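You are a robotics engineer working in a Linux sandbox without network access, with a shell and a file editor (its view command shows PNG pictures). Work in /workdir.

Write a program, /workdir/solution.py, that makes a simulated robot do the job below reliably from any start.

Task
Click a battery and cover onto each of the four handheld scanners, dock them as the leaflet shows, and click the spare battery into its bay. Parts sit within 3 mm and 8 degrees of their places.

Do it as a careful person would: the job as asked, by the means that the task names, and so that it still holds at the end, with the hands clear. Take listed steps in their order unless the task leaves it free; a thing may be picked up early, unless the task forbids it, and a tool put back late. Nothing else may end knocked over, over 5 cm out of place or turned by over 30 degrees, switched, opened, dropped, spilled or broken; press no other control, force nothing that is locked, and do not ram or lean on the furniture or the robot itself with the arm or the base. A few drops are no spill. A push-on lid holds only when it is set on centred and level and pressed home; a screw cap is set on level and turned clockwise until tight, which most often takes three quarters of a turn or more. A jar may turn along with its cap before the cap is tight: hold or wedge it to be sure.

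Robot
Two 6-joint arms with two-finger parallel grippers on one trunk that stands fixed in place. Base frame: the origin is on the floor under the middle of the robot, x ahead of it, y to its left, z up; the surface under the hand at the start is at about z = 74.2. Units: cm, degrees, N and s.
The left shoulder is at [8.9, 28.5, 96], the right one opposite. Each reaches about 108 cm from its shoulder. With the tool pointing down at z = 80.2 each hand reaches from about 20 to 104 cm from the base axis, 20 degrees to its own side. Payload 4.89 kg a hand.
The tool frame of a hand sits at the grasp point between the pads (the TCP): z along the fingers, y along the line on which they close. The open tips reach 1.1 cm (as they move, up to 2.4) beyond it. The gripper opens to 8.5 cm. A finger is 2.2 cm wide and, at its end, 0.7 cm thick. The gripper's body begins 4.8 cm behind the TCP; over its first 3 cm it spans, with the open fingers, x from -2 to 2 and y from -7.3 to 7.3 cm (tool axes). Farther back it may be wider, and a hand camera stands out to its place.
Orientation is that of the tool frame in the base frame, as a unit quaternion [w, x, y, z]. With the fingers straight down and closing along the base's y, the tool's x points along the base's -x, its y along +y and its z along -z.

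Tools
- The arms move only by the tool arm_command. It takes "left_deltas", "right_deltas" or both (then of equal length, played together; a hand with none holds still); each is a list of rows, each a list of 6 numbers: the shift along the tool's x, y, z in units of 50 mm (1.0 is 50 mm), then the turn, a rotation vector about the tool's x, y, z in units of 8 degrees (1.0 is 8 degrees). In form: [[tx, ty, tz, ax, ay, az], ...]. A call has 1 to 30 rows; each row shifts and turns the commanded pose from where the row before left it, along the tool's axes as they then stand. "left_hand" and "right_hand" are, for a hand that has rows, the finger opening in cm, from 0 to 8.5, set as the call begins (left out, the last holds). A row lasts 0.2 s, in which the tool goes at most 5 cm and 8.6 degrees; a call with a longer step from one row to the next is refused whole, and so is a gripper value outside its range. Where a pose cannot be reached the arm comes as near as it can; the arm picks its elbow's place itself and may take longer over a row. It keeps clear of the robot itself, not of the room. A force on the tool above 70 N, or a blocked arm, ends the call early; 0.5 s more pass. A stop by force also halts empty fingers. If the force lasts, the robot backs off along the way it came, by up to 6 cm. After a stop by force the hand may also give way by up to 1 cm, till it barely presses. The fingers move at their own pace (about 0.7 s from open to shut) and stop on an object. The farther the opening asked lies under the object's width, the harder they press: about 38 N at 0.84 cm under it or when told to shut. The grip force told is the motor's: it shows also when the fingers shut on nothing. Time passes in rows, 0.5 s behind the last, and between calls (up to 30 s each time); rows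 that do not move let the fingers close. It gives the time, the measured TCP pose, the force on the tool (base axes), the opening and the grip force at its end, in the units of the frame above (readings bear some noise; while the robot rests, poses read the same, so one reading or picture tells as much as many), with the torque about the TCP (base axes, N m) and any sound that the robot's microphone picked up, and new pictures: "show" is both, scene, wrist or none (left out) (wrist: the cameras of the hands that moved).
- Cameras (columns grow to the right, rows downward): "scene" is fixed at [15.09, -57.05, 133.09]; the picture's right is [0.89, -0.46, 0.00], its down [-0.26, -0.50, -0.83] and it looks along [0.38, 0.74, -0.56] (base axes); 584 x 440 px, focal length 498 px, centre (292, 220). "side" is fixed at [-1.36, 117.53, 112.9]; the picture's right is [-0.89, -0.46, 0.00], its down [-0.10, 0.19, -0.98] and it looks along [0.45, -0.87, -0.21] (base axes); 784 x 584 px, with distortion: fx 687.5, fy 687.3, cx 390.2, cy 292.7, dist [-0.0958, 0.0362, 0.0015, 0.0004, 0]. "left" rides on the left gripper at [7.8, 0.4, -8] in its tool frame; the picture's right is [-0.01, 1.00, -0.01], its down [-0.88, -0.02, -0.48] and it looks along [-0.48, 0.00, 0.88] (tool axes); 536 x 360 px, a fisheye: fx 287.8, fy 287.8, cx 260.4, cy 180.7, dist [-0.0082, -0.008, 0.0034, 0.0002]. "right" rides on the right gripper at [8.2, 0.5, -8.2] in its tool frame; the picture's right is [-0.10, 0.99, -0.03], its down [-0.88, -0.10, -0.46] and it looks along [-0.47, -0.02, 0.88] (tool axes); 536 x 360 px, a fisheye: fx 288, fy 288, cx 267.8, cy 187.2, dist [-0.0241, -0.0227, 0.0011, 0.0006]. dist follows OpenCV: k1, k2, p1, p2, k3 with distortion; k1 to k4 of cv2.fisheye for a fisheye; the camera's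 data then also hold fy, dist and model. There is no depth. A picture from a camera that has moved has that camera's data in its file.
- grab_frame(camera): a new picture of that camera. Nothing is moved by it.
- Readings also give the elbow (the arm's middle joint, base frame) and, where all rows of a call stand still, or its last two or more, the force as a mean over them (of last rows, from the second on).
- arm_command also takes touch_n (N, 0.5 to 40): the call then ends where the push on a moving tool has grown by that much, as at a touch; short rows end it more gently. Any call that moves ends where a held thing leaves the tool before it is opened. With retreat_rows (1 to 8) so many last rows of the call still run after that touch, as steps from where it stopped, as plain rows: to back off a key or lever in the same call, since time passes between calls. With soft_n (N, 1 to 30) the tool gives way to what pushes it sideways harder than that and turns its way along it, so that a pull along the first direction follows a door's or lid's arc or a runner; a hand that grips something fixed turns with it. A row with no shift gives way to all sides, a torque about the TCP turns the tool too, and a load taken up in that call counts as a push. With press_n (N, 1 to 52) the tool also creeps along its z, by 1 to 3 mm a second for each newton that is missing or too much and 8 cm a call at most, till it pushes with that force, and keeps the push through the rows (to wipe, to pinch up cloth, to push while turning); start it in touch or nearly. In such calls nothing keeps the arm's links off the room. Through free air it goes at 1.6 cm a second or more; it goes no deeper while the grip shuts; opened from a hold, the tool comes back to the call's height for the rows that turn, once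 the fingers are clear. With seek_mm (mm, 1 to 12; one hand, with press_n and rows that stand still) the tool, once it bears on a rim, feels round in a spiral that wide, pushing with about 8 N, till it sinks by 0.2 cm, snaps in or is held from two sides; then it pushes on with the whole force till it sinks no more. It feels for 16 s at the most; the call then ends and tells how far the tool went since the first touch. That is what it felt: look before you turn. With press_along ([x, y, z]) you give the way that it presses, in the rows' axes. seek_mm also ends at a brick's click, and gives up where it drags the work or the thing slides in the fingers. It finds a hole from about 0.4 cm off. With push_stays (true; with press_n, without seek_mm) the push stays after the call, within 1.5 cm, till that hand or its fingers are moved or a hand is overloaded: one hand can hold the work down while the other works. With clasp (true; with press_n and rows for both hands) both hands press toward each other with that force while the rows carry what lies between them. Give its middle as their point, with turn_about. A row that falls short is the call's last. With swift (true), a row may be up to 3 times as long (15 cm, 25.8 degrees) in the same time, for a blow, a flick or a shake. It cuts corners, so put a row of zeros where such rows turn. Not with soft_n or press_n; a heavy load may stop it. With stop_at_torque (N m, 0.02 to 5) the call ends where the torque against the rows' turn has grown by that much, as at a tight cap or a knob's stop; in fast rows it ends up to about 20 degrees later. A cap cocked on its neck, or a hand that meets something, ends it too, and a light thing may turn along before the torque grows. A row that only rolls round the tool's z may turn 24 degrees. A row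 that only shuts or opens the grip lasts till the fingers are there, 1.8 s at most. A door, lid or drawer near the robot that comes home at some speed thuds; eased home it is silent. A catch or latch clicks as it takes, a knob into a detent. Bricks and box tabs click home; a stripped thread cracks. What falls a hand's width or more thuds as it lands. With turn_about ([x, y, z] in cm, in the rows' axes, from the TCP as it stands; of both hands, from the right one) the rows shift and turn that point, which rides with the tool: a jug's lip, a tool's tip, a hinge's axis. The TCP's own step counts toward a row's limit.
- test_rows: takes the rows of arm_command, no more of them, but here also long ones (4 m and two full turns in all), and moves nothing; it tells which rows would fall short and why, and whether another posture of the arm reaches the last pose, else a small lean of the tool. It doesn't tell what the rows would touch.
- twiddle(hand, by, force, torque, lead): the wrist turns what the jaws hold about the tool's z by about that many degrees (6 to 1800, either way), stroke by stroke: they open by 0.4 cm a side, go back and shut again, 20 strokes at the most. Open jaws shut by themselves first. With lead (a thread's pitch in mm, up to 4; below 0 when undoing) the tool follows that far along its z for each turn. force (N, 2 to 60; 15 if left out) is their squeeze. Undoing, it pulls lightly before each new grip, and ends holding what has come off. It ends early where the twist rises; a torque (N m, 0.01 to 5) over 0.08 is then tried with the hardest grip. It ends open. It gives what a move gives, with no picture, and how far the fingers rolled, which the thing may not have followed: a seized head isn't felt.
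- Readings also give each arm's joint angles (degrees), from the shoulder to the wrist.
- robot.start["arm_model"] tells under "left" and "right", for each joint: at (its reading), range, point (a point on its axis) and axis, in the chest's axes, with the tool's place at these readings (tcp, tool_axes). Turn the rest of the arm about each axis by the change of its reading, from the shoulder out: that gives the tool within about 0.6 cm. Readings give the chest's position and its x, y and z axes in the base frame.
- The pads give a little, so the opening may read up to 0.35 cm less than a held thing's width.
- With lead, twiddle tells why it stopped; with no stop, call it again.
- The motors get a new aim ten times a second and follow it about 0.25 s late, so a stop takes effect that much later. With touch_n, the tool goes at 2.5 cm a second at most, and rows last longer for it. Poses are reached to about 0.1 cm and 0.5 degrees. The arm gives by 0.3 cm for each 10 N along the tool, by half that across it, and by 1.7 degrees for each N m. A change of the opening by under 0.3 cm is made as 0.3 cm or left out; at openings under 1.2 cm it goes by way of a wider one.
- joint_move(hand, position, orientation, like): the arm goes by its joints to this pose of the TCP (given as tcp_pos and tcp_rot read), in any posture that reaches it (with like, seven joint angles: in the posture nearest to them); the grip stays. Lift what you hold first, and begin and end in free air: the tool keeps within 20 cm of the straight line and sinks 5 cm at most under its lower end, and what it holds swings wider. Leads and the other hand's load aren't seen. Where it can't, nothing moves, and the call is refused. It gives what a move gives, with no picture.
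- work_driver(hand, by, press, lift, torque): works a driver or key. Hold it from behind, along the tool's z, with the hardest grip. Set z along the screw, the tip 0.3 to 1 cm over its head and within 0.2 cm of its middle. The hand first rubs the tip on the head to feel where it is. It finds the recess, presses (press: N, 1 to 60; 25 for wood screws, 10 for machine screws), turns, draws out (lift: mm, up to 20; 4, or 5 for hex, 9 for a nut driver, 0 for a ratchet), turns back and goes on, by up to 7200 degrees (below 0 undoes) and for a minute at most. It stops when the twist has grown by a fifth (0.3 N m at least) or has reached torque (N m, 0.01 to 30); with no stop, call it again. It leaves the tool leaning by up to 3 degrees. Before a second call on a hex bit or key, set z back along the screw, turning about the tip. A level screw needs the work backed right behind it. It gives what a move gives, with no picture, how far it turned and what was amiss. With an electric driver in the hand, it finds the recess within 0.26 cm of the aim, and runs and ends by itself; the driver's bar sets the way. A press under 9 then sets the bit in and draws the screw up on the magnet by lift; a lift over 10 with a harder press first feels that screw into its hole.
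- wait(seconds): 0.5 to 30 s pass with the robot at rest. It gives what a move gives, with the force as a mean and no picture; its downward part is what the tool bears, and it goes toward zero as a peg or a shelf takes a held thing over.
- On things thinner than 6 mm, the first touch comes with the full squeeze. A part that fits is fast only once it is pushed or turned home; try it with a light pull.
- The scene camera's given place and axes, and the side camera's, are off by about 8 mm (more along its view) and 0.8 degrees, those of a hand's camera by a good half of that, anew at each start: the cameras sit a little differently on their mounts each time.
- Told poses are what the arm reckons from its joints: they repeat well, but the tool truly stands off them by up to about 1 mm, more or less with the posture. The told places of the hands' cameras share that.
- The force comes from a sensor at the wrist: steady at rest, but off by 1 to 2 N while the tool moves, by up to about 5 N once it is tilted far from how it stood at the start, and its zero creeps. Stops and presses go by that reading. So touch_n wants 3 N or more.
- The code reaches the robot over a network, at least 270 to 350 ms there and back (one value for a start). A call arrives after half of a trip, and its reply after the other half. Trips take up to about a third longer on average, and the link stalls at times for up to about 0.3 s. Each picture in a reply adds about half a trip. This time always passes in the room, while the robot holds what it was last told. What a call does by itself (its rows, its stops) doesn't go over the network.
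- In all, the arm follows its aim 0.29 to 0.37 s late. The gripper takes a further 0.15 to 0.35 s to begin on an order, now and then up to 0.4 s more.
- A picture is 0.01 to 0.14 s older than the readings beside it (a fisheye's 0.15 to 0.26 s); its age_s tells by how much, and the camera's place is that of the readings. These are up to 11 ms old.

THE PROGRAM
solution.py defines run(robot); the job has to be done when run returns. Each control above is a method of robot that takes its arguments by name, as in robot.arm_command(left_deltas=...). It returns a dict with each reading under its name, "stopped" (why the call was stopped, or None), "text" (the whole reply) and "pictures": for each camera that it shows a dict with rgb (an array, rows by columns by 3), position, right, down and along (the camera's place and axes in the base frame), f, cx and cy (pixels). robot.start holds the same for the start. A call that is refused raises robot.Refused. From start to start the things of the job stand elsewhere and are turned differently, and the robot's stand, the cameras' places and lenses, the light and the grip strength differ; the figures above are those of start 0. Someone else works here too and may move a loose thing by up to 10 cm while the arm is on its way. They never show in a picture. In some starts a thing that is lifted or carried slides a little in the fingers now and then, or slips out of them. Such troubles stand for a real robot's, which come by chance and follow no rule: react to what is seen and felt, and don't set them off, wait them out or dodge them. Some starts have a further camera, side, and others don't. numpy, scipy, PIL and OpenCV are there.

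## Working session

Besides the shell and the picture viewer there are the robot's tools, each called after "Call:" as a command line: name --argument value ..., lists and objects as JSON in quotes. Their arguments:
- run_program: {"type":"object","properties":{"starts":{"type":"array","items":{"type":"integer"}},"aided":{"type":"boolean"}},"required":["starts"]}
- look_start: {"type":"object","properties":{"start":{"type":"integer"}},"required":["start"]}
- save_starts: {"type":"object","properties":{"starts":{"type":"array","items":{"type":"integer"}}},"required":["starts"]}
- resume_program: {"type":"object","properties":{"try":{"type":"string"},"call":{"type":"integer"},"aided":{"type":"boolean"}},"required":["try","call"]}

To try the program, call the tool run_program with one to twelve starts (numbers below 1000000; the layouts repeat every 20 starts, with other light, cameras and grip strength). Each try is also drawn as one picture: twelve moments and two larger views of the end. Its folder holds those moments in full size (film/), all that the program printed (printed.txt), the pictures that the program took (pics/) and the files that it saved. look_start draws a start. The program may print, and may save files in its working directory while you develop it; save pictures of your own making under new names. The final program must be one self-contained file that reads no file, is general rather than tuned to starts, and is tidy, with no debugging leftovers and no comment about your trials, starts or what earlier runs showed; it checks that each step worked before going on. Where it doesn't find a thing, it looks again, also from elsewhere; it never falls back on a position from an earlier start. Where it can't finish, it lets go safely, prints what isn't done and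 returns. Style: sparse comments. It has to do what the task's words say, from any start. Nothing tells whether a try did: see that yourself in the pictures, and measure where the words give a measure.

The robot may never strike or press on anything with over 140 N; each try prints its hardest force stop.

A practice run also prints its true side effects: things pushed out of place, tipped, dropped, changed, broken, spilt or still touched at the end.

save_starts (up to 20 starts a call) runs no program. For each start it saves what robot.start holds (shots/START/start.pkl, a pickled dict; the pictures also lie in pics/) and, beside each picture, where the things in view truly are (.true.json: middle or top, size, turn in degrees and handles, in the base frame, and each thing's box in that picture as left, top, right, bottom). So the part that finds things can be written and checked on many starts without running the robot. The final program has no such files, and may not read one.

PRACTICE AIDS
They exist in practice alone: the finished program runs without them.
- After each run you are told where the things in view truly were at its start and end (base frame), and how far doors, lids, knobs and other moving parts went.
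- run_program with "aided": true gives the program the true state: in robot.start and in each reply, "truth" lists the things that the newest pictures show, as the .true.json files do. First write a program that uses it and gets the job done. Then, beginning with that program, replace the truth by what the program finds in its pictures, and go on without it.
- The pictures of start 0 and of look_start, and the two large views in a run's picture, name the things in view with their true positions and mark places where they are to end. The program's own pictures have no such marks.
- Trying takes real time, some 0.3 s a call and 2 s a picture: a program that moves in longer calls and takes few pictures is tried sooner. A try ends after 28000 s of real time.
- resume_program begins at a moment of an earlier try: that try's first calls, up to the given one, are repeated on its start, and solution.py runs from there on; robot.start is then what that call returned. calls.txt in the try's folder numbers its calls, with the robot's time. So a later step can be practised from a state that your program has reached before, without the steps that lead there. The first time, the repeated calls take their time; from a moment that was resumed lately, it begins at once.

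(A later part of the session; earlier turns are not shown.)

```bash
cd /workdir/dev && cat src/0_head.py src/1_shapes.py src/2_vision.py
```

```text
"""Fit a battery and a cover to four scanners, dock them, and stow the spare battery.

Units are cm and degrees; poses are 4 x 4 matrices in the robot's base frame.
"""
import collections
import functools
import itertools

import cv2
import numpy as np
from scipy.optimize import linear_sum_assignment
from scipy.spatial.distance import cdist
from scipy.spatial.transform import Rotation

inv, norm = np.linalg.inv, np.linalg.norm
UP = np.array([0.0, 0.0, 1.0])


class Trouble(Exception):
    """A step did not work out; the job looks again and takes it up anew."""


def frame(x=0.0, y=0.0, z=0.0, yaw=0.0, pitch=0.0, roll=0.0):
    pose = np.eye(4)
    pose[:3, :3] = Rotation.from_euler("ZYX", [yaw, pitch, roll], degrees=True).as_matrix()
    pose[:3, 3] = x, y, z
    return pose


def lifted(pose, by):
    return frame(z=by) @ pose


def twist(step):
    """Pose of a shift (cm) and a rotation vector (rad)."""
    pose = np.eye(4)
    pose[:3, :3] = cv2.Rodrigues(np.array(step[3:6], float))[0]
    pose[:3, 3] = step[:3]
    return pose


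def apply(pose, points):
    return np.asarray(points, float) @ pose[:3, :3].T + pose[:3, 3]


def unit(v):
    return v / (norm(v, axis=-1, keepdims=True) + 1e-12)


def ramp(value, none, full):
    return np.clip((value - none) / (full - none), 0, 1)


def heading(pose):
    return np.degrees(np.arctan2(pose[1, 0], pose[0, 0]))


def turn_between(a, b):
    return np.degrees(cv2.Rodrigues(a[:3, :3].T @ b[:3, :3])[0].ravel())


def askew(a, b):
    """The angle between the lengths of two things, whichever way round they lie."""
    return np.degrees(np.arccos(min(abs(a[:3, 1] @ b[:3, 1]), 1.0)))


def apart(a, b):
    return norm(a[:3, 3] - b[:3, 3])


def cheapest(options):
    """The option with the least cost, which is its first entry."""
    return min(options, key=lambda option: option[0])


DOWN = frame(pitch=180)
NEVER = 1e3


# ---------------------------------------------------------------- what the things look like

YELLOW = np.array([0.5, 0.5, -1.0])
TEAL = np.array([-1.0, 0.5, 0.5])
BRIGHT = np.array([0.3, 0.5, 0.2])
DARK = -BRIGHT
GREEN = np.array([-0.7, 1.0, -0.3])
GREEN_BLUE = np.array([0.0, 0.6, 0.4])
AXES = np.eye(3)


class Shape:
    """A rigid kind of thing: solid blocks, visible edges and a template seen from above.

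    Its frame lies in the middle of the underside, with z up and y along its length.
    """

    def __init__(self, name, size, tint, symmetric=True):
        self.name, self.size, self.tint, self.symmetric = name, np.array(size), tint, symmetric
        self.kind, self.blocks, self.coloured, self.marks, self.patches = self, [], [], [], []

    def carrying(self, part, seat):
        """This shape with a part in its bay (an offset without a turn)."""
        both = Shape(self.name, self.size, self.tint, self.symmetric)
        both.kind, shift = self, seat[:3, 3]
        centre, half = part.blocks[0][0] + shift, part.size / 2
        both.blocks, both.coloured = self.blocks + [(centre, half)], self.coloured + [((centre, half), part.tint)]
        both.marks = [m for m in self.marks if (abs(m[:3] - centre) > half).any()]
        both.marks += [[*(m[:3] + shift), *m[3:]] for m in part.marks]
        both.patches = self.patches + [(shift, part.size, 0.0)]
        return both

    @property
    def core(self):
        """The blocks that can hide the shape's own edges."""
        centre, half = self.blocks[0]
        return [(centre, half - 0.3)] + self.blocks[1:]

    @property
    def middle(self):
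        return frame(z=self.size[2] / 2)

    def flipped(self, **turn):
        """A turn about the shape's middle."""
        return self.middle @ frame(**turn) @ inv(self.middle)

    def skin(self, step):
        """Points on the blocks' faces, and their normals scaled by the area that each stands for."""
        samples = []
        for (centre, half), k, side in itertools.product(self.blocks, range(3), (-1, 1)):
            counts = np.where(AXES[k], 1, np.ceil(2 * half / step)).astype(int)
            area = 4 * half[k - 1] * half[k - 2] / counts.prod()
            for index in np.ndindex(*counts):
                place = np.where(AXES[k], side, (2 * np.array(index) + 1) / counts - 1)
                samples.append((centre + half * place, side * area * AXES[k]))
        points, normals = (np.array(column) for column in zip(*samples))
        outer = Solids([(np.eye(4), self.blocks)]).distance(points + 0.05 * unit(normals)) > 0
        return points[outer], normals[outer]

    def block(self, low, high):
        low, high = np.array(low, float), np.array(high, float)
        self.blocks.append(((low + high) / 2, (high - low) / 2))
        self.coloured.append((self.blocks[-1], self.tint))

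    def inlay(self, centre, size):
        self.coloured.append(((np.array(centre), np.array(size) / 2 + 0.15), DARK))

    def edge(self, a, b, face, out, tint, weight=1.0, detail=9.0, radius=None, line=False):
        """An edge across which `tint` falls toward `out`; with a radius, only on the outline."""
        a, b = np.array(a, float), np.array(b, float)
        count = int(np.clip(norm(b - a) / 0.45, 2, 18))
        for t in (np.arange(count) + 0.5) / count:
            self.marks.append([*(a + (b - a) * t), *unit(b - a), *face, *out, *tint,
                               weight, detail, -1 if radius is None else radius, line])

    def body(self, radius, weight=1.0, in_shade=0.25, foot=0.0):
        half = (self.size - foot * UP) / 2
        self.block(half * (-1, -1, 0), self.size * (0.5, 0.5, 1))
        for k, s, t in itertools.product(range(3), (-1, 1), (-1, 1)):
            face, out = s * AXES[k - 1], t * AXES[k - 2]
            middle = (half[2] + foot) * UP + (face + out) * (half - radius)
            span = AXES[k] * (half[k] - radius - 0.15)
            shaded = min(face[2], out[2]) < 0 or k == 2
            self.edge(middle - span, middle + span, face, out, self.tint,
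                      weight * (in_shade if shaded else 1.0), radius=radius)

    def panel(self, centre, size, tint, face=UP, level=None, **how):
        """A rectangle on a face in which `tint` is higher than around it."""
        centre, sides = np.array(centre, float), AXES[face == 0]
        for k, s in itertools.product(range(2), (-1, 1)):
            middle = centre + s * sides[k] * size[k] / 2
            span = sides[1 - k] * max(size[1 - k] / 2 - 0.2, 0.1)
            self.edge(middle - span, middle + span, face, s * sides[k], tint, **how)
        if level is not None:
            self.patches.append((centre, size, level))

    def brackets(self, centre, tint, inset=0.0, **how):
        """The four corner walls of a battery bay."""
        for sx, sy in itertools.product((-1, 1), repeat=2):
            corner = np.array(centre) + (sx * (2.1 - inset), sy * (3.1 - inset), 0)
            for k, out in ((0, sy * AXES[1]), (1, sx * AXES[0])):
                back = -(sx, sy)[k] * AXES[k]
                self.edge(corner + 0.25 * back, corner + 1.3 * back, UP, out, tint, **how)

    def template(self, scale, surround):
        margin = 0.9
        xs, ys = (np.arange(-n, n + 1) / scale for n in ((self.size[:2] / 2 + margin) * scale).astype(int))
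        image = np.full((len(ys), len(xs)), surround, np.float32)
        for centre, size, level in [((0, 0), self.size, 1.0)] + self.patches:
            inside = [np.clip((size[k] / 2 - abs(v - centre[k])) * scale + 0.5, 0, 1)
                      for k, v in enumerate((xs, ys))]
            image += np.outer(inside[1], inside[0]) * (level - image)
        return image


SCANNER_BAY = frame(0, 0.65, 1.88)
SPARE_BAY = frame(0, -2.9, 1.6)
POCKETS = [frame(x, 3.4, 1.4) for x in (-13.2, -4.4, 4.4, 13.2)]
DOCKED = [pocket @ frame(0, -0.93, 7.35, yaw=180, roll=90) for pocket in POCKETS]


def battery_shape():
    shape = Shape("battery", (3.6, 5.6, 1.3), YELLOW)
    shape.body(0.1, weight=0.6)
    for y in (-1.8, 0, 1.8):
        shape.panel((0, y, 1.32), (2.8, 0.6), DARK, level=0.0, detail=0.6)
    return shape


def cover_shape():
    shape = Shape("cover", (4.74, 6.74, 1.63), DARK)
    shape.body(0.05)
    for y in (-1.2, -0.6, 0, 0.6, 1.2):
        shape.panel((0, y, 1.69), (3.0, 0.25), 2.5 * DARK, detail=0.25, weight=1.5 if abs(y) > 1 else 0.5)
    return shape


def scanner_shape():
    shape = Shape("scanner", (5.6, 14.7, 1.88), TEAL, symmetric=False)
    shape.body(0.3, foot=0.1)
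    shape.panel((0, 5.95, 1.9), (4.2, 1.8), -GREEN_BLUE, level=0.2, detail=0.6)
    shape.patches.append((SCANNER_BAY[:3, 3], (4.2, 6.2), 0.2))
    shape.brackets((0, 0.65, 2.1), -GREEN_BLUE, detail=0.7)
    shape.panel((0, 7.4, 1.1), (3.65, 1.1), -TEAL, face=AXES[1], detail=0.9)
    shape.panel((0, -1.78, 0), (1.9, 0.85), YELLOW, face=-UP, detail=0.85, weight=2.0)
    shape.panel((0, 0.03, 0.1), (4.87, 13.05), -TEAL, face=-UP, detail=0.4)
    shape.inlay((0, 5.95, 1.88), (4.2, 1.8, 0.3))
    shape.inlay((0, 0.65, 1.88), (4.2, 6.2, 0.3))
    shape.inlay((0, 0, 0), (4.5, 12.7, 0))
    return shape


def dock_shape():
    shape = Shape("dock", (35.9, 12.6, 1.6), DARK, symmetric=False)
    shape.body(0.35, in_shade=0.05)
    shape.brackets((0, -2.9, 1.69), 2 * YELLOW, inset=0.13, line=True, weight=3.0)
    for pocket in POCKETS:
        x, y, z = pocket[:3, 3]
        shape.block((x - 3.6, y - 1.85, z), (x + 3.6, y + 1.85, 4.2))
        shape.inlay((x, y, 4.2), (6.2, 2.6, 0))
        shape.panel((x, y, 4.25), (6.84, 3.27), 3 * BRIGHT, line=True, detail=0.45)
        shape.panel((x, 0.6, 1.68), (0.48, 0.48), GREEN, detail=0.4, weight=0.5)
        shape.patches.append(((x, y), (6.4, 2.6), 1.3))
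    shape.patches += [((-6, -3.2), (5.6, 2.3), 0.6), ((10, -3.2), (9.3, 2.3), 0.6)]
    return shape


def leaflet_shape():
    """The pictures and rules printed on the leaflet, which leans back from its frame at the middle of its foot."""
    shape = Shape("leaflet", (42.0, 19.3, 26.5), BRIGHT, symmetric=False)
    shape.panel((12.75, 6.65, 0), (13.9, 4.7), DARK)
    for k in range(4):
        shape.panel((2.8 * k - 6.1, 8.9 - 0.7 * k, 0), (2.1, 5.8), DARK, weight=0.5)
        shape.panel((1.9 * k + 2.7, 21.1 - 0.5 * k, 0), (1.4, 3.8), DARK, weight=0.5)
    for a, b in (((-20, 14.2), (20, 14.2)), ((-10.1, 1), (-10.1, 14)), ((5.1, 1), (5.1, 14))):
        shape.edge((*a, 0), (*b, 0), UP, AXES[int(a[1] == b[1])], 2 * DARK, line=True)
    shape.marks = [[*apply(frame(roll=60), np.reshape(m[:12], (4, 3))).ravel(), *m[12:]] for m in shape.marks]
    return shape


BATTERY, COVER, SCANNER, DOCK, LEAFLET = battery_shape(), cover_shape(), scanner_shape(), dock_shape(), leaflet_shape()
LOADED, COVERED = SCANNER.carrying(BATTERY, SCANNER_BAY), SCANNER.carrying(COVER, SCANNER_BAY)
STOCKED = DOCK.carrying(BATTERY, SPARE_BAY)
WANTED = {DOCK: 1, SCANNER: 4, BATTERY: 5, COVER: 4}


def tip_depth(opening):
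    """How far the fingertips reach beyond the TCP."""
    return np.sqrt(33.05 - (opening / 2 - 0.55) ** 2) - 3.3


def gripper_blocks(opening):
    tip, inner = tip_depth(opening), opening / 2
    hand = Shape("gripper", (0, 0, 0), None)
    for s in (-1, 1):
        for half, y0, y1, z0, z1 in ((1.15, 0, 1.0, 1.6, 0), (1.15, 0, 1.7, 3.8, 1.6),
                                     (2.0, -0.3, 2.6, 5.2, 3.8), (2.0, -1.2, 4.4, 7.2, 5.2)):
            ys = sorted((s * (inner + y0), s * (inner + y1)))
            hand.block((-half, ys[0], tip - z0), (half, ys[1], tip - z1))
    hand.block((-3.8, -7.3, -16), (3.8, 7.3, -5.6))
    return hand.blocks


class Solids:
    """Oriented boxes, for clearance and line-of-sight questions."""

    def __init__(self, placed):
        boxes = [(pose[:3, :3], apply(pose, centre), half) for pose, blocks in placed for centre, half in blocks]
        self.axes, self.centres, self.halves = (np.array(column) for column in zip(*boxes))

    def local(self, points):
        return (points[None] - self.centres[:, None]) @ self.axes

    def distance(self, points):
        q = abs(self.local(points)) - self.halves[:, None]
        return (norm(np.maximum(q, 0), axis=2) + np.minimum(q.max(2), 0)).min(0)

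    def entries(self, eye, points):
        """For each box, the share of the way from the eye to each point that lies before it."""
        start = self.local(eye[None])
        way = self.local(points) - start + 1e-9
        half = self.halves[:, None] - 0.06
        a, b = (-half - start) / way, (half - start) / way
        enter, leave = np.minimum(a, b).max(2), np.maximum(a, b).min(2)
        return np.where((enter < leave) & (leave > 0), np.minimum(enter, 1), 1)

    def hide(self, eye, points):
        return self.entries(eye, points).min(0) < 1 - 0.25 / norm(points - eye, axis=1)


# ---------------------------------------------------------------- seeing

FLAT = (0, 1, 5)


def camera_pose(picture):
    u, _, v = np.linalg.svd(np.column_stack([picture[k] for k in ("right", "down", "along")]))
    pose = frame(*picture["position"])
    pose[:3, :3] = u @ v
    return pose


class View:
    """One picture of a hand's fisheye camera."""

    def __init__(self, picture, hand, tool, opening):
        self.hand, self.tool, self.opening = hand, tool, opening
        self.load = [(hand.load.pose, hand.load.shape.blocks)] if hand.load else []
        self.image = cv2.GaussianBlur(np.asarray(picture["rgb"], np.float32), (0, 0), 0.7)
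        self.told = camera_pose(picture)
        self.focal = np.array([picture["f"], picture.get("fy", picture["f"])])
        self.centre = np.array([picture["cx"], picture["cy"]])
        self.lens = [*picture["dist"][3::-1], 1.0]

    @property
    def pose(self):
        return self.told @ twist(self.hand.mount_error)

    def pixels(self, q):
        r = np.hypot(q[..., 0], q[..., 1]) + 1e-9
        angle = np.arctan2(r, q[..., 2])
        return q[..., :2] * (angle * np.polyval(self.lens, angle ** 2) / r)[..., None] * self.focal + self.centre

    def project(self, points):
        return self.pixels(apply(inv(self.pose), points))

    def frames(self, points, border=4):
        q = apply(inv(self.pose), points)
        uv = self.pixels(q)
        limit = np.array(self.image.shape[1::-1]) - border
        return ((uv > border) & (uv < limit)).all(-1) & (unit(q)[..., 2] > 0.62)

    def sample(self, uv):
        uv = uv.astype(np.float32)
        return cv2.remap(self.image, uv[..., 0], uv[..., 1], cv2.INTER_LINEAR, borderMode=cv2.BORDER_REPLICATE)

    def solids(self, placed=()):
        return Solids([(self.tool, gripper_blocks(self.opening)), *placed])

    def colours(self, grid, placed=()):
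        """The colours at a grid of points, and where they can be seen."""
        seen = self.frames(grid)
        coarse = grid[::3, ::3]
        hidden = self.solids([*placed, *self.load]).hide(self.pose[:3, 3], coarse.reshape(-1, 3))
        hidden = cv2.dilate(hidden.reshape(coarse.shape[:2]).astype(np.uint8), np.ones((2, 2)))
        hidden = hidden.repeat(3, 0).repeat(3, 1)
        return self.sample(self.project(grid)), seen & (hidden[:grid.shape[0], :grid.shape[1]] == 0)


class Edges:
    """The edges of a shape that a view ought to show, and the picture's response across them."""

    def __init__(self, view, shape, pose, solids, reach):
        marks = np.array(shape.marks)
        points, along, face, out, tint = (marks[:, k:k + 3] for k in range(0, 15, 3))
        weight, detail, radius, line = marks[:, 15:].T
        self.view, self.pose = view, pose
        camera = inv(view.pose) @ pose
        eye = inv(camera)[:3, 3]
        sight = unit(eye - points)
        across = unit(np.cross(along, sight))
        outline = radius >= 0
        if pose[2, 2] < 1 - 1e-9:
            weight = np.where(outline, 0.8, weight)
        across *= np.sign((across * (out + face * outline[:, None])).sum(1))[:, None]
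        points = points + across * np.maximum(radius, 0)[:, None]
        facing, beside = (sight * face).sum(1), (sight * out).sum(1)
        scale = view.focal[0] / norm(eye - points, axis=1)
        keep = np.where(outline, facing * beside < 0, facing > 0.25)
        keep &= detail * scale * np.where(outline, 1, abs((across * out).sum(1))) > 2.6
        total = weight[keep].sum()
        world = apply(pose, points)
        keep &= view.frames(world) & ~solids.hide(view.pose[:3, 3], world)
        self.shown = weight[keep].sum() / max(total, 1e-6)
        self.points, self.weight, self.line, self.outline = points[keep], weight[keep], line[keep] > 0, outline[keep]
        if keep.sum() < 8:
            self.shown = 0.0
            return
        self.scale, self.detail = np.median(scale[keep]), (detail * scale)[keep]

        def shift(step):
            return (view.pixels(apply(camera, self.points + 1e-3 * step)) - self.uv) / 1e-3

        self.uv = view.pixels(apply(camera, self.points))
        tangent = unit(shift(along[keep]))
        self.normal = tangent[:, ::-1] * (1, -1)
        self.normal *= np.sign((self.normal * shift(across[keep])).sum(1))[:, None]
        motions = [*AXES, *(np.cross(axis, self.points) for axis in AXES)]
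        self.slopes = np.column_stack([(shift(m) * self.normal).sum(1) for m in motions])
        self.reach = int(reach * self.scale) + 5
        steps = np.arange(-self.reach - 2, self.reach + 3)[None, :, None] * self.normal[:, None] + self.uv[:, None]
        colour = sum(view.sample(steps + k * tangent[:, None]) for k in (-1.5, 0, 1.5)) / 3
        level = (colour * tint[keep][:, None]).sum(2)
        fall = (level[:, 1:-3] - level[:, 3:-1]) / 2
        ridge = (2 * level[:, 2:-2] - level[:, :-4] - level[:, 4:]) / 4
        self.response = np.where(self.line[:, None], ridge, fall)

    def before(self, solids):
        """Which marks lie on a part of the outline that has these solids behind it."""
        eye, points = self.view.pose[:3, 3], apply(self.pose, self.points)
        return self.outline & solids.hide(eye, points + 3 * unit(points - eye))

    def best_step(self, free, spans):
        """Exhaustive search for the small motion that lays the edges on the picture's."""
        slopes = self.slopes[:, free]
        counts = np.clip(spans * np.percentile(abs(slopes), 85, axis=0) / 1.5, 1, 14).astype(int) + 1
        steps = np.array(list(itertools.product(*(np.linspace(-s, s, 2 * n + 1) for s, n in zip(spans, counts)))))
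        merit = np.maximum(self.response, 0)
        merit = cv2.GaussianBlur(merit / (merit + 5), (5, 1), 0.8)
        index = np.clip(np.rint(steps @ slopes.T).astype(int) + self.reach, 0, 2 * self.reach)
        return steps[np.argmax(merit[np.arange(len(merit)), index] @ self.weight)]

    def offsets(self, within):
        """For each mark, the distance (px) to the picture's edge; NaN where there is none."""
        r = self.response
        peak = (r[:, 1:-1] >= r[:, :-2]) & (r[:, 1:-1] > r[:, 2:])
        place = np.arange(1 - self.reach, self.reach)
        merit = np.where(peak & (abs(place) <= within), r[:, 1:-1], 0)
        k = merit.argmax(1)
        a, b, c = (r[np.arange(len(r)), k + i] for i in range(3))
        strong = (merit.max(1) > 2.5) & (b > 0.4 * r[:, self.reach - 4:self.reach + 5].max(1))
        strong &= within <= np.maximum(self.detail, 4)
        return np.where(strong, place[k] + 0.5 * (a - c) / np.minimum(a - 2 * b + c, -1e-6), np.nan)


def edges_in(views, shape, pose, placed, reach=0.0):
    found = (Edges(view, shape, pose, view.solids(placed), reach) for view in views)
    return [edges for edges in found if edges.shown > 0]


def refine(views, shape, pose, free, spans, placed, windows):
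    """Draw a pose onto the edges that lie within ever narrower windows (px).

    Returns the pose, the share of edges that agree with it, and those edges.
    """
    for within in windows:
        found = edges_in(views, shape, pose, placed, max(within - 4, 0) / 6)
        if not found:
            return pose, 0.0, found
        offset = np.concatenate([e.offsets(within) for e in found])
        slopes = np.vstack([e.slopes[:, free] for e in found])
        weight = np.concatenate([e.weight for e in found])
        hit, offset, step = np.isfinite(offset), np.nan_to_num(offset), np.zeros(len(free))
        for _ in range(5):
            w = weight * hit / (1 + ((offset - slopes @ step) / max(0.8, within / 2 - 1.2)) ** 2)
            step = np.linalg.solve(slopes.T * w @ slopes + np.diag(0.3 / spans ** 2), slopes.T @ (w * offset))
        pose = pose @ twist(step @ np.eye(6)[free])
    for e in found:
        e.agree = abs(e.offsets(within) - e.slopes[:, free] @ step) < 0.8 + 0.03 * e.scale
    return pose, sum(e.weight @ e.agree for e in found) / weight.sum(), found


def fit(views, shape, pose, free=FLAT, slack=(1.0, 8.0), placed=()):
    """Refine a pose, after searching its first three `free` motions within `slack` (cm, degrees).

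    Returns the pose, the share of edges that agree with it, and the share that is in sight.
    """
    free = list(free)
    spans = np.array([slack[0] if k < 3 else np.radians(slack[1]) for k in free])
    reach = 1.5 * slack[0] + np.radians(slack[1]) * shape.size.max() / 2
    for share in (1.0, 0.25):
        found = edges_in(views, shape, pose, placed, share * reach)
        if found:
            step = max(found, key=lambda e: e.shown * e.scale).best_step(free[:3], share * spans[:3])
            pose = pose @ twist(step @ np.eye(6)[free[:3]])
    pose, support, found = refine(views, shape, pose, free, spans, placed, (4, 3, 2, 2)[len(free) == 3:])
    return pose, support, max((e.shown for e in found), default=0.0)


def best_fit(views, shape, pose, free, slacks, placed):
    """The best of the fits within several slacks; a later one has to be clearly better."""
    fits = [fit(views, shape, pose, free, slack, placed) for slack in slacks]
    return fits[np.argmax([support - 0.04 * k for k, (_, support, _) in enumerate(fits)])]


def level_grid(centre, radius, scale, z):
    steps = np.arange(-int(radius * scale), int(radius * scale) + 1) / scale
    x, y = np.meshgrid(centre[0] + steps, centre[1] + steps)
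    return np.dstack([x, y, np.full_like(x, z)])


def spot(view, shape, bench, centre, radius):
    """Rough poses at which the picture, seen from above, is like the shape lying on the bench."""
    scale, turn, surround, floor, guesses = {
        DOCK: (1.5, 4, 0.0, 0.35, 2), SCANNER: (2, 10, -0.2, 0.55, 1),
        BATTERY: (3.5, 12, 0.3, 0.5, 1), COVER: (2, 12, 0.0, 0.45, 24)}[shape.kind]
    grid = level_grid(centre, radius, scale, bench + 0.85 * shape.size[2])
    colour, seen = view.colours(grid)
    if seen.sum() < 50:
        return []
    level = (colour @ shape.tint).astype(np.float32)
    level[~seen] = np.median(level[seen])
    grain = 5 * (np.indices(level.shape).sum(0) % 2 * 2 - 1).astype(np.float32)
    template = shape.template(scale, surround)
    middle, found = len(grid) // 2, []
    for yaw in range(0, 180 if shape.symmetric else 360, turn):
        warp = cv2.getRotationMatrix2D((middle, middle), yaw, 1)
        turned = cv2.warpAffine(level, warp, level.shape, borderMode=cv2.BORDER_REPLICATE)
        match = cv2.matchTemplate(turned + grain, template, cv2.TM_CCOEFF_NORMED)
        for v, u in np.argwhere((match > floor) & (match == cv2.dilate(match, np.ones((5, 5))))):
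            x, y = (np.array([u, v]) + np.array(template.shape[::-1]) // 2 - middle) / scale
            found.append((match[v, u], frame(*centre[:2], bench, yaw) @ frame(x, y)))
    kept = []
    for likeness, pose in sorted(found, key=lambda f: -f[0]):
        rivals = [other for _, other in kept if apart(pose, other) < 0.7 * shape.size[:2].min()]
        if len(rivals) < guesses and all(askew(pose, other) > 6 or apart(pose, other) > 1.2 for other in rivals):
            kept.append((likeness, pose))
    return kept


def calibrate(views, scene):
    """Adjust the cameras' mounts, the bench's height and the things' places until all views agree."""
    things, hands = scene.things, list({view.hand.name: view.hand for view in views}.values())
    count = 6 * len(hands) + 1 + 3 * len(things)
    for slack in ((1.8, 5), (0.6, 2), (0.3, 1), (0.3, 1)):
        rows, misses, weights = [], [], []
        for view, (k, thing) in itertools.product(views, enumerate(things)):
            placed = [(t.pose, t.shape.core if t is thing else t.shape.blocks) for t in things]
            pose, support, shown = fit([view], thing.shape, thing.pose, slack=slack, placed=placed)
            if support < 0.55 or shown < 0.35:
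                continue
            edges = Edges(view, thing.shape, pose, view.solids(placed), 0)
            if edges.shown == 0:
                continue
            offset, camera, gap = edges.offsets(2), inv(pose) @ view.pose, inv(pose) @ thing.pose
            turn, first = camera[:3, :3], 6 * hands.index(view.hand)
            carried = np.block([[turn, np.cross(camera[:3, 3], turn.T).T], [np.zeros((3, 3)), turn]])
            row = np.zeros((len(offset), count))
            row[:, first:first + 6] = -edges.slopes @ carried
            row[:, -1] = edges.slopes[:, 2]
            row[:, 6 * len(hands) + 3 * k + np.arange(3)] = edges.slopes[:, FLAT]
            rows.append(row)
            gap = np.r_[gap[:3, 3], np.radians(turn_between(np.eye(4), gap))]
            misses.append(np.nan_to_num(offset) - edges.slopes @ gap)
            weights.append(edges.weight * np.isfinite(offset))
        if not rows:
            raise Trouble("nothing to calibrate the cameras on")
        rows, misses, weights = np.vstack(rows), np.concatenate(misses), np.concatenate(weights)
        prior = np.r_[np.tile([4, 4, 4, 1e4, 1e4, 1e4], len(hands)), np.ones(count - 6 * len(hands))]
        w = weights
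        for _ in range(8):
            step = np.linalg.solve(rows.T * w @ rows + np.diag(prior), rows.T @ (w * misses))
            w = weights / (1 + ((misses - rows @ step) / 0.7) ** 2)
        for k, hand in enumerate(hands):
            hand.mount_error = hand.mount_error + step[6 * k:6 * k + 6]
        for thing, (x, y, yaw) in zip(things, step[6 * len(hands):-1].reshape(-1, 3)):
            thing.pose = thing.pose @ frame(x, y, step[-1], np.degrees(yaw))
        scene.bench += step[-1]
    scene.calibrated = True
```

```bash
cd /workdir/dev && cat src/3_scene.py src/3b_trace.py
```

```text
# ---------------------------------------------------------------- the bench and what is on it

BENCH_GUESS = 74.2


class Thing:
    def __init__(self, shape, pose):
        self.shape, self.pose = shape, pose
        self.pocket = None
        self.held = self.lost = self.astray = self.pressed = self.upright = self.rocks_over = False
        self.misses = self.vain_hunts = self.checks = 0
        self.tried = []


def against_bench(colour, bench_colour):
    """Brightness, blueness and redness of colours, relative to the bench's own."""
    red, green, blue = np.moveaxis(np.log(colour / bench_colour + 0.08), -1, 0)
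    return colour @ BRIGHT / (bench_colour @ BRIGHT), blue - (red + green) / 2, red - green


class Ground:
    """A map of the bench top: where it is bare, and what else stands on it."""

    SCALE, RADIUS = 2, 64

    def __init__(self, views, scene):
        self.z = scene.bench
        self.grid = level_grid(scene.centre + (18, 0, 0), self.RADIUS, self.SCALE, self.z)
        placed = scene.placed()
        gap = Solids(placed).distance(self.grid.reshape(-1, 3) + 0.5 * UP).reshape(self.grid.shape[:2])
        between = (gap > 1.5) & (gap < 5)
        bare, known, low = (np.zeros(gap.shape, bool) for _ in range(3))
        for view in views:
            colour, seen = view.colours(self.grid, placed)
            if (seen & between).sum() < 200:
                continue
            reference = np.median(colour[seen & between], 0)
            bright, blue, red = against_bench(cv2.GaussianBlur(colour, (0, 0), 0.8), reference)
            bare |= seen & (np.hypot(blue, red) < 0.07) & (bright > 0.35)
            known |= seen
            steep = unit(view.pose[:3, 3] - self.grid)[..., 2] > 0.8
            low |= view.colours(self.grid)[1] & steep & (against_bench(colour, reference)[2] > 0.4)
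        self.bare = self.opened(bare, 1.0)
        self.front = self.front_edge()
        depth = apply(inv(self.front), self.grid)[..., 1]
        self.leaflet = self.find_leaflet(views, placed, np.where(self.bare, 1, -1) * known)
        local = apply(inv(self.leaflet), self.grid)
        leaflet = (abs(local[..., 0]) < LEAFLET.size[0] / 2 + 1) & (local[..., 1] > -1)
        foreign = ~self.bare & (gap > np.where(known, 0.8, 3.0)) & (depth > 1) & ~leaflet
        tall = self.opened(foreign, 7.5)
        low = self.opened(foreign, 3.6) | low & (gap > 0.4) & (depth > 0) & ~leaflet
        self.clutter = [(self.distance_to(tall), 8.5), (self.distance_to(low), 1.3)]
        self.room = self.distance_to(tall | low | leaflet | (depth < 0))
        self.plain = ~(foreign | leaflet) & (depth > 0.5)
        self.fixtures = [
            (self.leaflet @ frame(roll=-30), [(np.array([0, 1, 15.0]), np.array([21.5, 1, 15.3]))]),
            (self.leaflet, [(np.array([0, 15, z / 2]), np.array([21.5, 15 - 0.6 * z, z / 2])) for z in (7, 14, 21)]),
            (self.front, [(np.array([0, np.percentile(depth[self.bare], 99.8) + 12, 0]), np.array([200, 10, 200]))])]

    def opened(self, mask, width):
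        size = int(width * self.SCALE) // 2 * 2 + 1
        disc = cv2.getStructuringElement(cv2.MORPH_ELLIPSE, (size, size))
        return cv2.morphologyEx(mask.astype(np.uint8), cv2.MORPH_OPEN, disc) > 0

    def distance_to(self, mask):
        outside, inside = (cv2.distanceTransform(m.astype(np.uint8), cv2.DIST_L2, 5) for m in (~mask, mask))
        return np.clip(outside - inside, -100, 100) / self.SCALE - 0.5 / self.SCALE

    def at(self, layer, points):
        index = np.rint((np.asarray(points)[..., :2] - self.grid[0, 0, :2]) * self.SCALE).astype(int)
        index = np.clip(index, 0, len(self.grid) - 1)
        return layer[index[..., 1], index[..., 0]]

    def front_edge(self):
        """A frame on the bench's near edge, with y pointing across the bench."""
        points = self.grid[self.opened(self.bare, 2.5)]
        best = []
        for yaw in np.arange(-130, -49.0):
            local = apply(frame(yaw=-yaw), points)
            edge = np.percentile(local[:, 1], 0.2)
            spread = np.unique(np.rint(local[abs(local[:, 1] - edge) < 0.8, 0]))
            best.append((len(spread), yaw, edge))
        _, yaw, edge = max(best)
        return frame(z=self.z, yaw=yaw) @ frame(y=edge - 0.5)

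    def find_leaflet(self, views, placed, evidence):
        """The leaflet's foot: a wide patch with bench before and beside it, over which its print shows."""
        s, middle, roughs, tried = self.SCALE, len(self.grid) // 2, [], []
        template = np.ones((11 * s + 1, int((LEAFLET.size[0] + 6) * s) + 1), np.float32)
        template[3 * s:, 3 * s:-3 * s] = -0.6
        for yaw in heading(self.front) + np.arange(-30, 31, 1.5):
            warp = cv2.getRotationMatrix2D((middle, middle), yaw, 1)
            turned = cv2.warpAffine(evidence.astype(np.float32), warp, evidence.shape)
            match = cv2.matchTemplate(turned, template, cv2.TM_CCORR)
            for v, u in np.argwhere((match > 300) & (match == cv2.dilate(match, np.ones((15, 15))))):
                x, y = (u + template.shape[1] // 2 - middle) / s, (v - 0.5 - middle) / s + 3
                roughs.append((match[v, u], frame(*self.grid[middle, middle], yaw) @ frame(x, y)))
        for _, rough in sorted(roughs, key=lambda r: -r[0]):
            if len(tried) < 20 and all(apart(rough, other) > 4 or askew(rough, other) > 8 for other in tried):
                tried.append(rough)
                pose, support, shown = best_fit(views, LEAFLET, rough, FLAT, ((2, 4), (5, 7)), placed)
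                if support > 0.48 and shown > 0.5:
                    return pose
        raise Trouble("the leaflet is not in sight")

    def distance(self, points):
        heights = points[:, 2] - self.z
        return np.min([np.maximum(self.at(layer, points), heights - top) for layer, top in self.clutter], 0)


class Scene:
    def __init__(self):
        self.things, self.ground = [], None
        self.bench, self.calibrated = BENCH_GUESS, False

    @property
    def dock(self):
        return self.all(DOCK)[0]

    @property
    def centre(self):
        return np.median([t.pose[:3, 3] for t in self.all(SCANNER)], 0)

    def all(self, kind):
        return [t for t in self.things if t.shape.kind is kind]

    def lacks(self, kind):
        return len(self.all(kind)) < WANTED[kind]

    def placed(self, *without):
        return [(t.pose, t.shape.blocks) for t in self.things if not t.lost and t not in without]

    def coloured(self):
        return [(t.pose, [block], tint) for t in self.things if not t.lost for block, tint in t.shape.coloured]

    def haunts(self):
        """The space that things which have fallen may take up, if they landed the way up they were held."""
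        fallen = [(t.pose[:2, 3], abs(t.pose[2, :3]) @ t.shape.size) for t in self.things if t.lost and t.astray]
        return [(frame(*place, self.bench), [(np.zeros(3), np.array([8, 8, height + 2]))]) for place, height in fallen]

    def riders(self, thing):
        return [t for t in self.things if t.pocket is not None and thing is self.dock]

    def jolt(self, thing):
        for scanner in self.riders(thing):
            scanner.upright = False

    def blockers(self, thing=None, shape=None, pose=None):
        """All that may stand between a camera and a thing of this shape and pose, what it carries included."""
        riders = self.riders(thing)
        own = [(pose, shape.core)] + [(pose @ DOCKED[t.pocket], t.shape.blocks) for t in riders] if shape else []
        return self.placed(thing, *riders) + own + (self.ground.fixtures[:2] if self.ground else [])

    def has_room(self, shape, pose, thing=None, overlap=0.0):
        """Whether a shape fits among the known things; a cover is hollow, and may lie over a battery."""
        inner = apply(pose, [(x, y, 0.5) for x in (-0.3, 0, 0.3) for y in (-0.3, 0, 0.3)] * shape.size)
        if self.ground and self.ground.at(self.ground.room, pose[:3, 3]) < -3.5:
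            return False
        others = [(place, [(centre, half)]) for place, blocks in self.placed(thing, *self.riders(thing))
                  for centre, half in blocks if shape is not COVER or (half != BATTERY.size / 2).any()]
        return not others or np.mean(Solids(others).distance(inner) <= 0) <= overlap

    def darkness(self, view, pose):
        """How fully this is a dark thing with bench round it (0 to 1), and no print, tape or shadow."""
        free = self.ground.grid[::4, ::4][self.ground.bare[::4, ::4]]
        free = free[view.frames(free)]
        free = free[~view.solids(self.blockers()).hide(view.pose[:3, 3], free)]
        if len(free) < 20:
            return 0.0
        reference = np.median(view.sample(view.project(free)[None])[0], 0)
        angles = np.linspace(0, 2 * np.pi, 48, endpoint=False)
        ring = np.column_stack([np.cos(angles), np.sin(angles), 0 * angles])
        ring /= abs(ring).max(1, keepdims=True)
        points = np.stack([ring * (2.1, 3.1, 0) + 1.7 * UP, ring * (3.9, 4.9, 0) + 0.8 * UP])
        bright, blue, red = against_bench(view.sample(view.project(apply(pose, points))), reference)
        benchlike = (np.hypot(blue[1], red[1]) < 0.11) & (bright[1] > 0.4)
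        if benchlike.mean() < 0.25:
            return 0.0
        around = np.percentile(bright[1][benchlike], 60)
        inner = bright[0] * (1 - 0.3 * ramp(blue[0], 0.08, 0.16))
        return np.mean(inner < min(0.7 * around, (around + np.median(bright[0])) / 2)) ** 3

    def search(self, views, shape, centre=None, radius=48, thing=None):
        """Poses, best first, at which the views show a shape where no other thing is known to be."""
        found, slacks = [], ((0.7, 8), (1.7, 8)) if shape is COVER else ((1, 8),)
        for view in views:
            middle = view.pose[:2, 3] if centre is None else centre
            for likeness, rough in spot(view, shape, self.bench, middle, radius):
                if not self.has_room(shape, rough, thing):
                    continue
                for yaw in (0,) if shape.symmetric else (0, 180):
                    turned = rough @ frame(yaw=yaw)
                    placed = self.blockers(thing, shape, turned)
                    pose, support, shown = best_fit([view], shape, turned, FLAT, slacks, placed)
                    if support < 0.5 or shown < 0.55:
                        continue
                    if self.calibrated and len(views) > 1:
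                        pose, support, _ = fit(views, shape, pose, slack=(0.3, 2), placed=placed)
                    merit = support * (likeness * shown) ** 0.5
                    if shape is COVER:  # from near by its ribs tell it, also where sunlight makes it pale
                        merit *= max(self.darkness(view, pose), 0.85 if apart(view.pose, pose) < 25 else 0.4)
                    if support > 0.4:
                        found.append((merit, pose))
        return sorted(found, key=lambda f: -f[0])

    def discover(self, views, shape):
        for _, pose in self.search(views, shape):
            if self.lacks(shape) and self.has_room(shape, pose):
                self.things.append(Thing(shape, pose))

    def put(self, thing, pose):
        thing.pose, thing.lost, thing.vain_hunts = pose, False, 0
        for scanner in self.riders(thing):
            scanner.pose = pose @ DOCKED[scanner.pocket]

    def confirm(self, thing, views):
        """Refit a thing near its known place; False if the views do not show it there."""
        placed = self.blockers(thing, thing.shape, thing.pose)
        pose, support, shown = best_fit(views, thing.shape, thing.pose, FLAT, ((0.7, 5), (0.25, 2)), placed)
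        if support > 0.6 and shown > 0.1:
            self.put(thing, pose)
            return True
        return False

    def review(self, views):
        """Refit the things on the bench that are well in sight."""
        for thing in self.things:
            seeing = [v for v in views if v.frames(thing.pose[:3, 3], 60) and apart(v.pose, thing.pose) < 38]
            if seeing and thing.pocket is None and not (thing.lost or thing.held or thing.astray):
                if not self.confirm(thing, seeing) and thing is not self.dock:
                    self.find(thing, seeing[:1], 6)

    def find(self, thing, views, radius=None):
        """Search for a thing round its last place, or everywhere."""
        where = (thing.pose[:2, 3], radius + thing.shape.size.max() / 2) if radius else ()
        for merit, pose in self.search(views, thing.shape, *where, thing=thing)[:1]:
            if merit > 0.45:
                self.put(thing, pose)
                return True
        return False


# ---------------------------------------------------------------- finding what has fallen

class Traces:
    """Where a view shows the colours of a lost thing that nothing known accounts for, mapped on the bench."""

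    def __init__(self, view, scene, thing, centre, radius, scale):
        self.eye, self.scale = view.pose[:3, 3], scale
        self.grid = grid = level_grid(centre, radius, scale, scene.bench)
        colour, seen = view.colours(grid)
        known = scene.coloured()
        solids = Solids([entry[:2] for entry in known] + scene.ground.fixtures[:2])
        entries = solids.entries(self.eye, grid.reshape(-1, 3))
        share, block = entries.min(0).reshape(seen.shape), entries.argmin(0).reshape(seen.shape)
        self.heights = self.eye[2] + share * (scene.bench - self.eye[2])
        plain = scene.ground.at(scene.ground.plain, grid)
        surface = np.where(share < 1, (block + 2) * (block < len(known)), plain)
        bench = seen & (surface == 1)
        bench_colour = np.median(colour[bench], 0) if bench.any() else 255 * np.ones(3)
        self.evidence = []
        for like, unlike in self.sort(colour, bench_colour, thing.shape):
            usual = np.zeros_like(like)
            for k in np.unique(surface[seen]):
                if k < 2 or known[k - 2][2] is DARK or known[k - 2][2] is thing.shape.tint:
                    usual[surface == k] = np.median(like[seen & (surface == k)])
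            fresh = np.maximum(like - cv2.dilate(usual, np.ones((3, 3))), 0) * np.where(surface, 1, 0.1)
            self.evidence.append((fresh * (self.heights < scene.bench + 6) - 1.5 * unlike) * seen)
        self.evidence = np.array(self.evidence)

    def sort(self, colour, bench_colour, shape):
        """How surely each colour is the shape's, and how surely it is not; a scanner's dark parts come second."""
        def tinted(tint):
            purity, usual = (c @ tint / (c.mean(-1) + 12) for c in (colour, bench_colour))
            return ramp(purity - max(usual, 0), 0.12, 0.3)

        def closed(layer, width):
            size = int(width * self.scale) | 1
            return cv2.morphologyEx(layer.astype(np.float32), cv2.MORPH_CLOSE, np.ones((size, size)))

        yellow, teal = tinted(YELLOW), tinted(TEAL)
        light = np.maximum(closed(colour @ BRIGHT, 9), 0.7 * bench_colour @ BRIGHT)
        same_hue = ramp(np.hypot(*against_bench(cv2.blur(colour, (3, 3)), bench_colour)[1:]), 0.14, 0.07)
        shade = colour @ BRIGHT / light * (0.7 + 0.3 * same_hue) + np.maximum(yellow, teal)
        if shape.kind is BATTERY:
            return [(closed(yellow, 1), 1 - closed(yellow, 1))]
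        dark, pale = ramp(np.log(shade + 0.01), -0.2, -1.8), ramp(shade, 0.6, 0.8)
        if shape.kind is COVER:
            return [(1 - closed(1 - dark, 1), pale)]
        benchlike, rimmed, broad = pale * same_hue, closed(teal, 5.5), 1 - closed(1 - teal, 1.2)
        return [(teal, 0.3 * (1 - closed(teal, 1.5)) + 0.7 * benchlike),
                (np.maximum(0.7 * rimmed, 0.4 * dark) * (1 - broad), benchlike + 0.3 * broad)]

    def at(self, points, layers):
        """The evidence for points in space; none where they would be hidden."""
        way = points - self.eye
        hits = self.eye[:2] + way[..., :2] * ((self.grid[0, 0, 2] - self.eye[2]) / way[..., 2:])
        index = np.rint((hits - self.grid[0, 0, :2]) * self.scale).astype(int)
        x, y = np.moveaxis(index.clip(0, len(self.grid) - 1), -1, 0)
        return self.evidence[layers, y, x] * (points[..., 2] > self.heights[y, x] - 0.7)

    def peaks(self, shape):
        """The strengths and places of the blots of evidence."""
        blots = cv2.GaussianBlur(np.maximum(self.evidence.max(0), 0), (0, 0), 0.4 * shape.size[0] * self.scale)
        tops = (blots > 0.15) & (blots == cv2.dilate(blots, np.ones((7, 7))))
        points = self.grid[tops]
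        return list(zip(blots[tops], points + 1.5 * unit(self.eye - points)))


def tumble(views, scene, thing, point):
    """Rough poses, any way up, in which a thing would rest near a point and account for the traces."""
    shape, count, random = thing.shape, 240, np.random.default_rng()
    traces = [Traces(view, scene, thing, point, 2.2 * shape.size[1], 3) for view in views]
    points, normals = shape.skin(shape.size[1] / 20 + 0.6)
    inlays = [block for block, tint in shape.coloured if tint is not shape.tint]
    layers = np.minimum(sum((abs(points - centre) < half + 0.01).all(1) for centre, half in inlays), 1)
    points, solid = apply(inv(shape.middle), points), (normals[:, 2] >= 0) | (shape is not COVER)
    others = Solids([(t.pose, t.shape.blocks) for t in scene.things if t is scene.dock
                     or not t.lost and norm(t.pose[:3, 3] - point) < 12 + shape.size[1] / 2])

    def merit(turns, places):
        axes = turns.as_matrix().transpose(0, 2, 1)
        world, facing = points @ axes + places[:, None], normals @ axes
        shown = sum(((facing * unit(t.eye - world)).sum(2).clip(0) * t.at(world, layers)).sum(1) for t in traces)
        gaps = np.minimum(others.distance(world.reshape(-1, 3)).reshape(count, -1), world[..., 2] - scene.bench)
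        gap = gaps[:, solid].min(1)
        return (shown / len(traces) / shape.size[:2].prod() - 0.3 * np.maximum(abs(gap - 0.1) - 0.2, 0)
                - 0.01 * (places[:, 2] - scene.bench))

    angles = random.uniform(-180, 180, (count, 3))
    angles[count // 3:, 1:] = np.rint(angles[count // 3:, 1:] / 90) * (90, 0)
    angles[:count // 8] = Rotation.from_matrix(thing.pose[:3, :3]).as_euler("ZYX", degrees=True)
    turns = Rotation.from_euler("ZYX", angles, degrees=True)
    places = np.r_[point[:2], scene.bench + 0.8] + random.normal(0, (2, 2, 1), (count, 3))
    places[:count // 16, :2] += thing.pose[:2, 3] - point[:2]
    places[:, 2] += abs(turns.as_matrix()[:, 2]) @ shape.size / 2
    merits = merit(turns, places)
    for spread in np.geomspace(1, 0.08, 70):
        stride = spread * random.normal(size=(count, 6)) * (random.random((count, 6)) < 0.5)
        new_turns = Rotation.from_rotvec(stride[:, 3:] * 0.5) * turns
        new_places = places + stride[:, :3] * (1.6, 1.6, 1)
        new_merits = merit(new_turns, new_places)
        better = new_merits > merits
        turns = Rotation.from_quat(np.where(better[:, None], new_turns.as_quat(), turns.as_quat()))
        places[better], merits[better] = new_places[better], new_merits[better]
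    kept = {True: [], False: []}
    for k in np.argsort(-merits)[:count // 2]:
        pose = twist(np.r_[places[k], turns[k].as_rotvec()])
        alike = kept[abs(pose[2, 2]) > 0.6]
        if all(apart(pose, other) > 1 or abs(np.diag(pose.T[:3, :3] @ other[:3, :3])).min() < 0.95 for other in alike):
            alike.append(pose)
    return [pose @ inv(shape.middle) for pose in kept[True][:12] + kept[False][:4]]


def leads(views, scene, thing, radius):
    """Places, the likeliest first, at which the views show something like a lost thing."""
    found = [(0.25, np.r_[thing.pose[:2, 3], scene.bench])]
    for view in views:
        centre = thing.pose[:3, 3] if radius else view.pose[:3, 3]
        found += Traces(view, scene, thing, centre, radius or 40, 2).peaks(thing.shape)
        lying = scene.search([view], thing.shape, centre, radius or 40, thing)
        found += [(merit, pose[:3, 3]) for merit, pose in lying[:1]]
    return [point for _, point in sorted(found, key=lambda f: 0.012 * norm((f[1] - thing.pose[:3, 3])[:2]) - f[0])]


def trace(views, scene, thing, point):
    """Find how a thing lies near a point, whichever way up; False if it is not there."""
    shape, spans, every = thing.shape, np.array([1, 1, 1, 0.3, 0.3, 0.3]), list(range(6))
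    plate = Solids([(scene.dock.pose, DOCK.blocks[:1])])
    dark = Solids([(pose, blocks) for pose, blocks, tint in scene.coloured() if tint is DARK])

    def settled(pose, windows):
        for stage in (windows[:-3], windows[-3:]):
            pose, _, found = refine(views, shape, pose, every, spans, scene.blockers(thing, shape, pose), stage)
        points = apply(pose, np.array(shape.marks)[:, :3])
        sunk = min(plate.distance(points).min(), points[:, 2].min() - scene.bench) < -0.5
        possible = not sunk and scene.has_room(shape, pose, thing, overlap=0.5)
        weights = [e.weight * (1 - 0.7 * e.before(dark) * (shape is COVER)) for e in found]
        agreeing, total = sum(w @ e.agree for w, e in zip(weights, found)), sum(w.sum() for w in weights)
        return (agreeing - 0.42 * total) * possible, agreeing / max(total, 1), pose

    roughs = tumble(views, scene, thing, point)
    roughs += [pose for _, pose in scene.search(views[:1], shape, point, 4 + shape.size[1], thing)[:1]]
    flips = [shape.flipped(pitch=pitch, yaw=yaw) for pitch in (0, 180) for yaw in (0, 180)[:2 - shape.symmetric]]
    fits = [settled(rough @ flip, (14, 11, 8, 6, 4, 3, 2)) for rough in roughs for flip in flips]
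    best = max(fits, key=lambda f: f[0])[2]
    seats = [scene.dock.pose @ seat for seat in DOCKED if shape is COVERED]
    docked = [fit(views, shape, seat, (2, 3, 0), (0.7, 6), scene.blockers(thing, shape, seat))[0] for seat in seats]
    fits += [settled(pose, (6, 4, 3, 2, 2)) for pose in docked + [best @ flip for flip in flips]]
    merit, support, pose = max(fits, key=lambda f: f[0])
    by_clutter = scene.ground.at(scene.ground.room, pose[:3, 3]) < 1.5
    lenience = min(thing.vain_hunts, 2)
    if support < (0.7 if by_clutter else 0.55 - 0.04 * lenience) or merit < 15 - 3 * lenience:
        return False
    thing.astray = pose[2, 2] < np.cos(np.radians(4)) or pose[2, 3] > scene.bench + 0.4
    scene.put(thing, pose if thing.astray else frame(*pose[:2, 3], scene.bench, heading(pose)))
    for k, seat in enumerate(seats):
        if apart(pose, seat) < 1.2 and norm(turn_between(pose, seat)) < 10:
            thing.pocket, thing.astray, thing.upright = k, False, False
    return True
```

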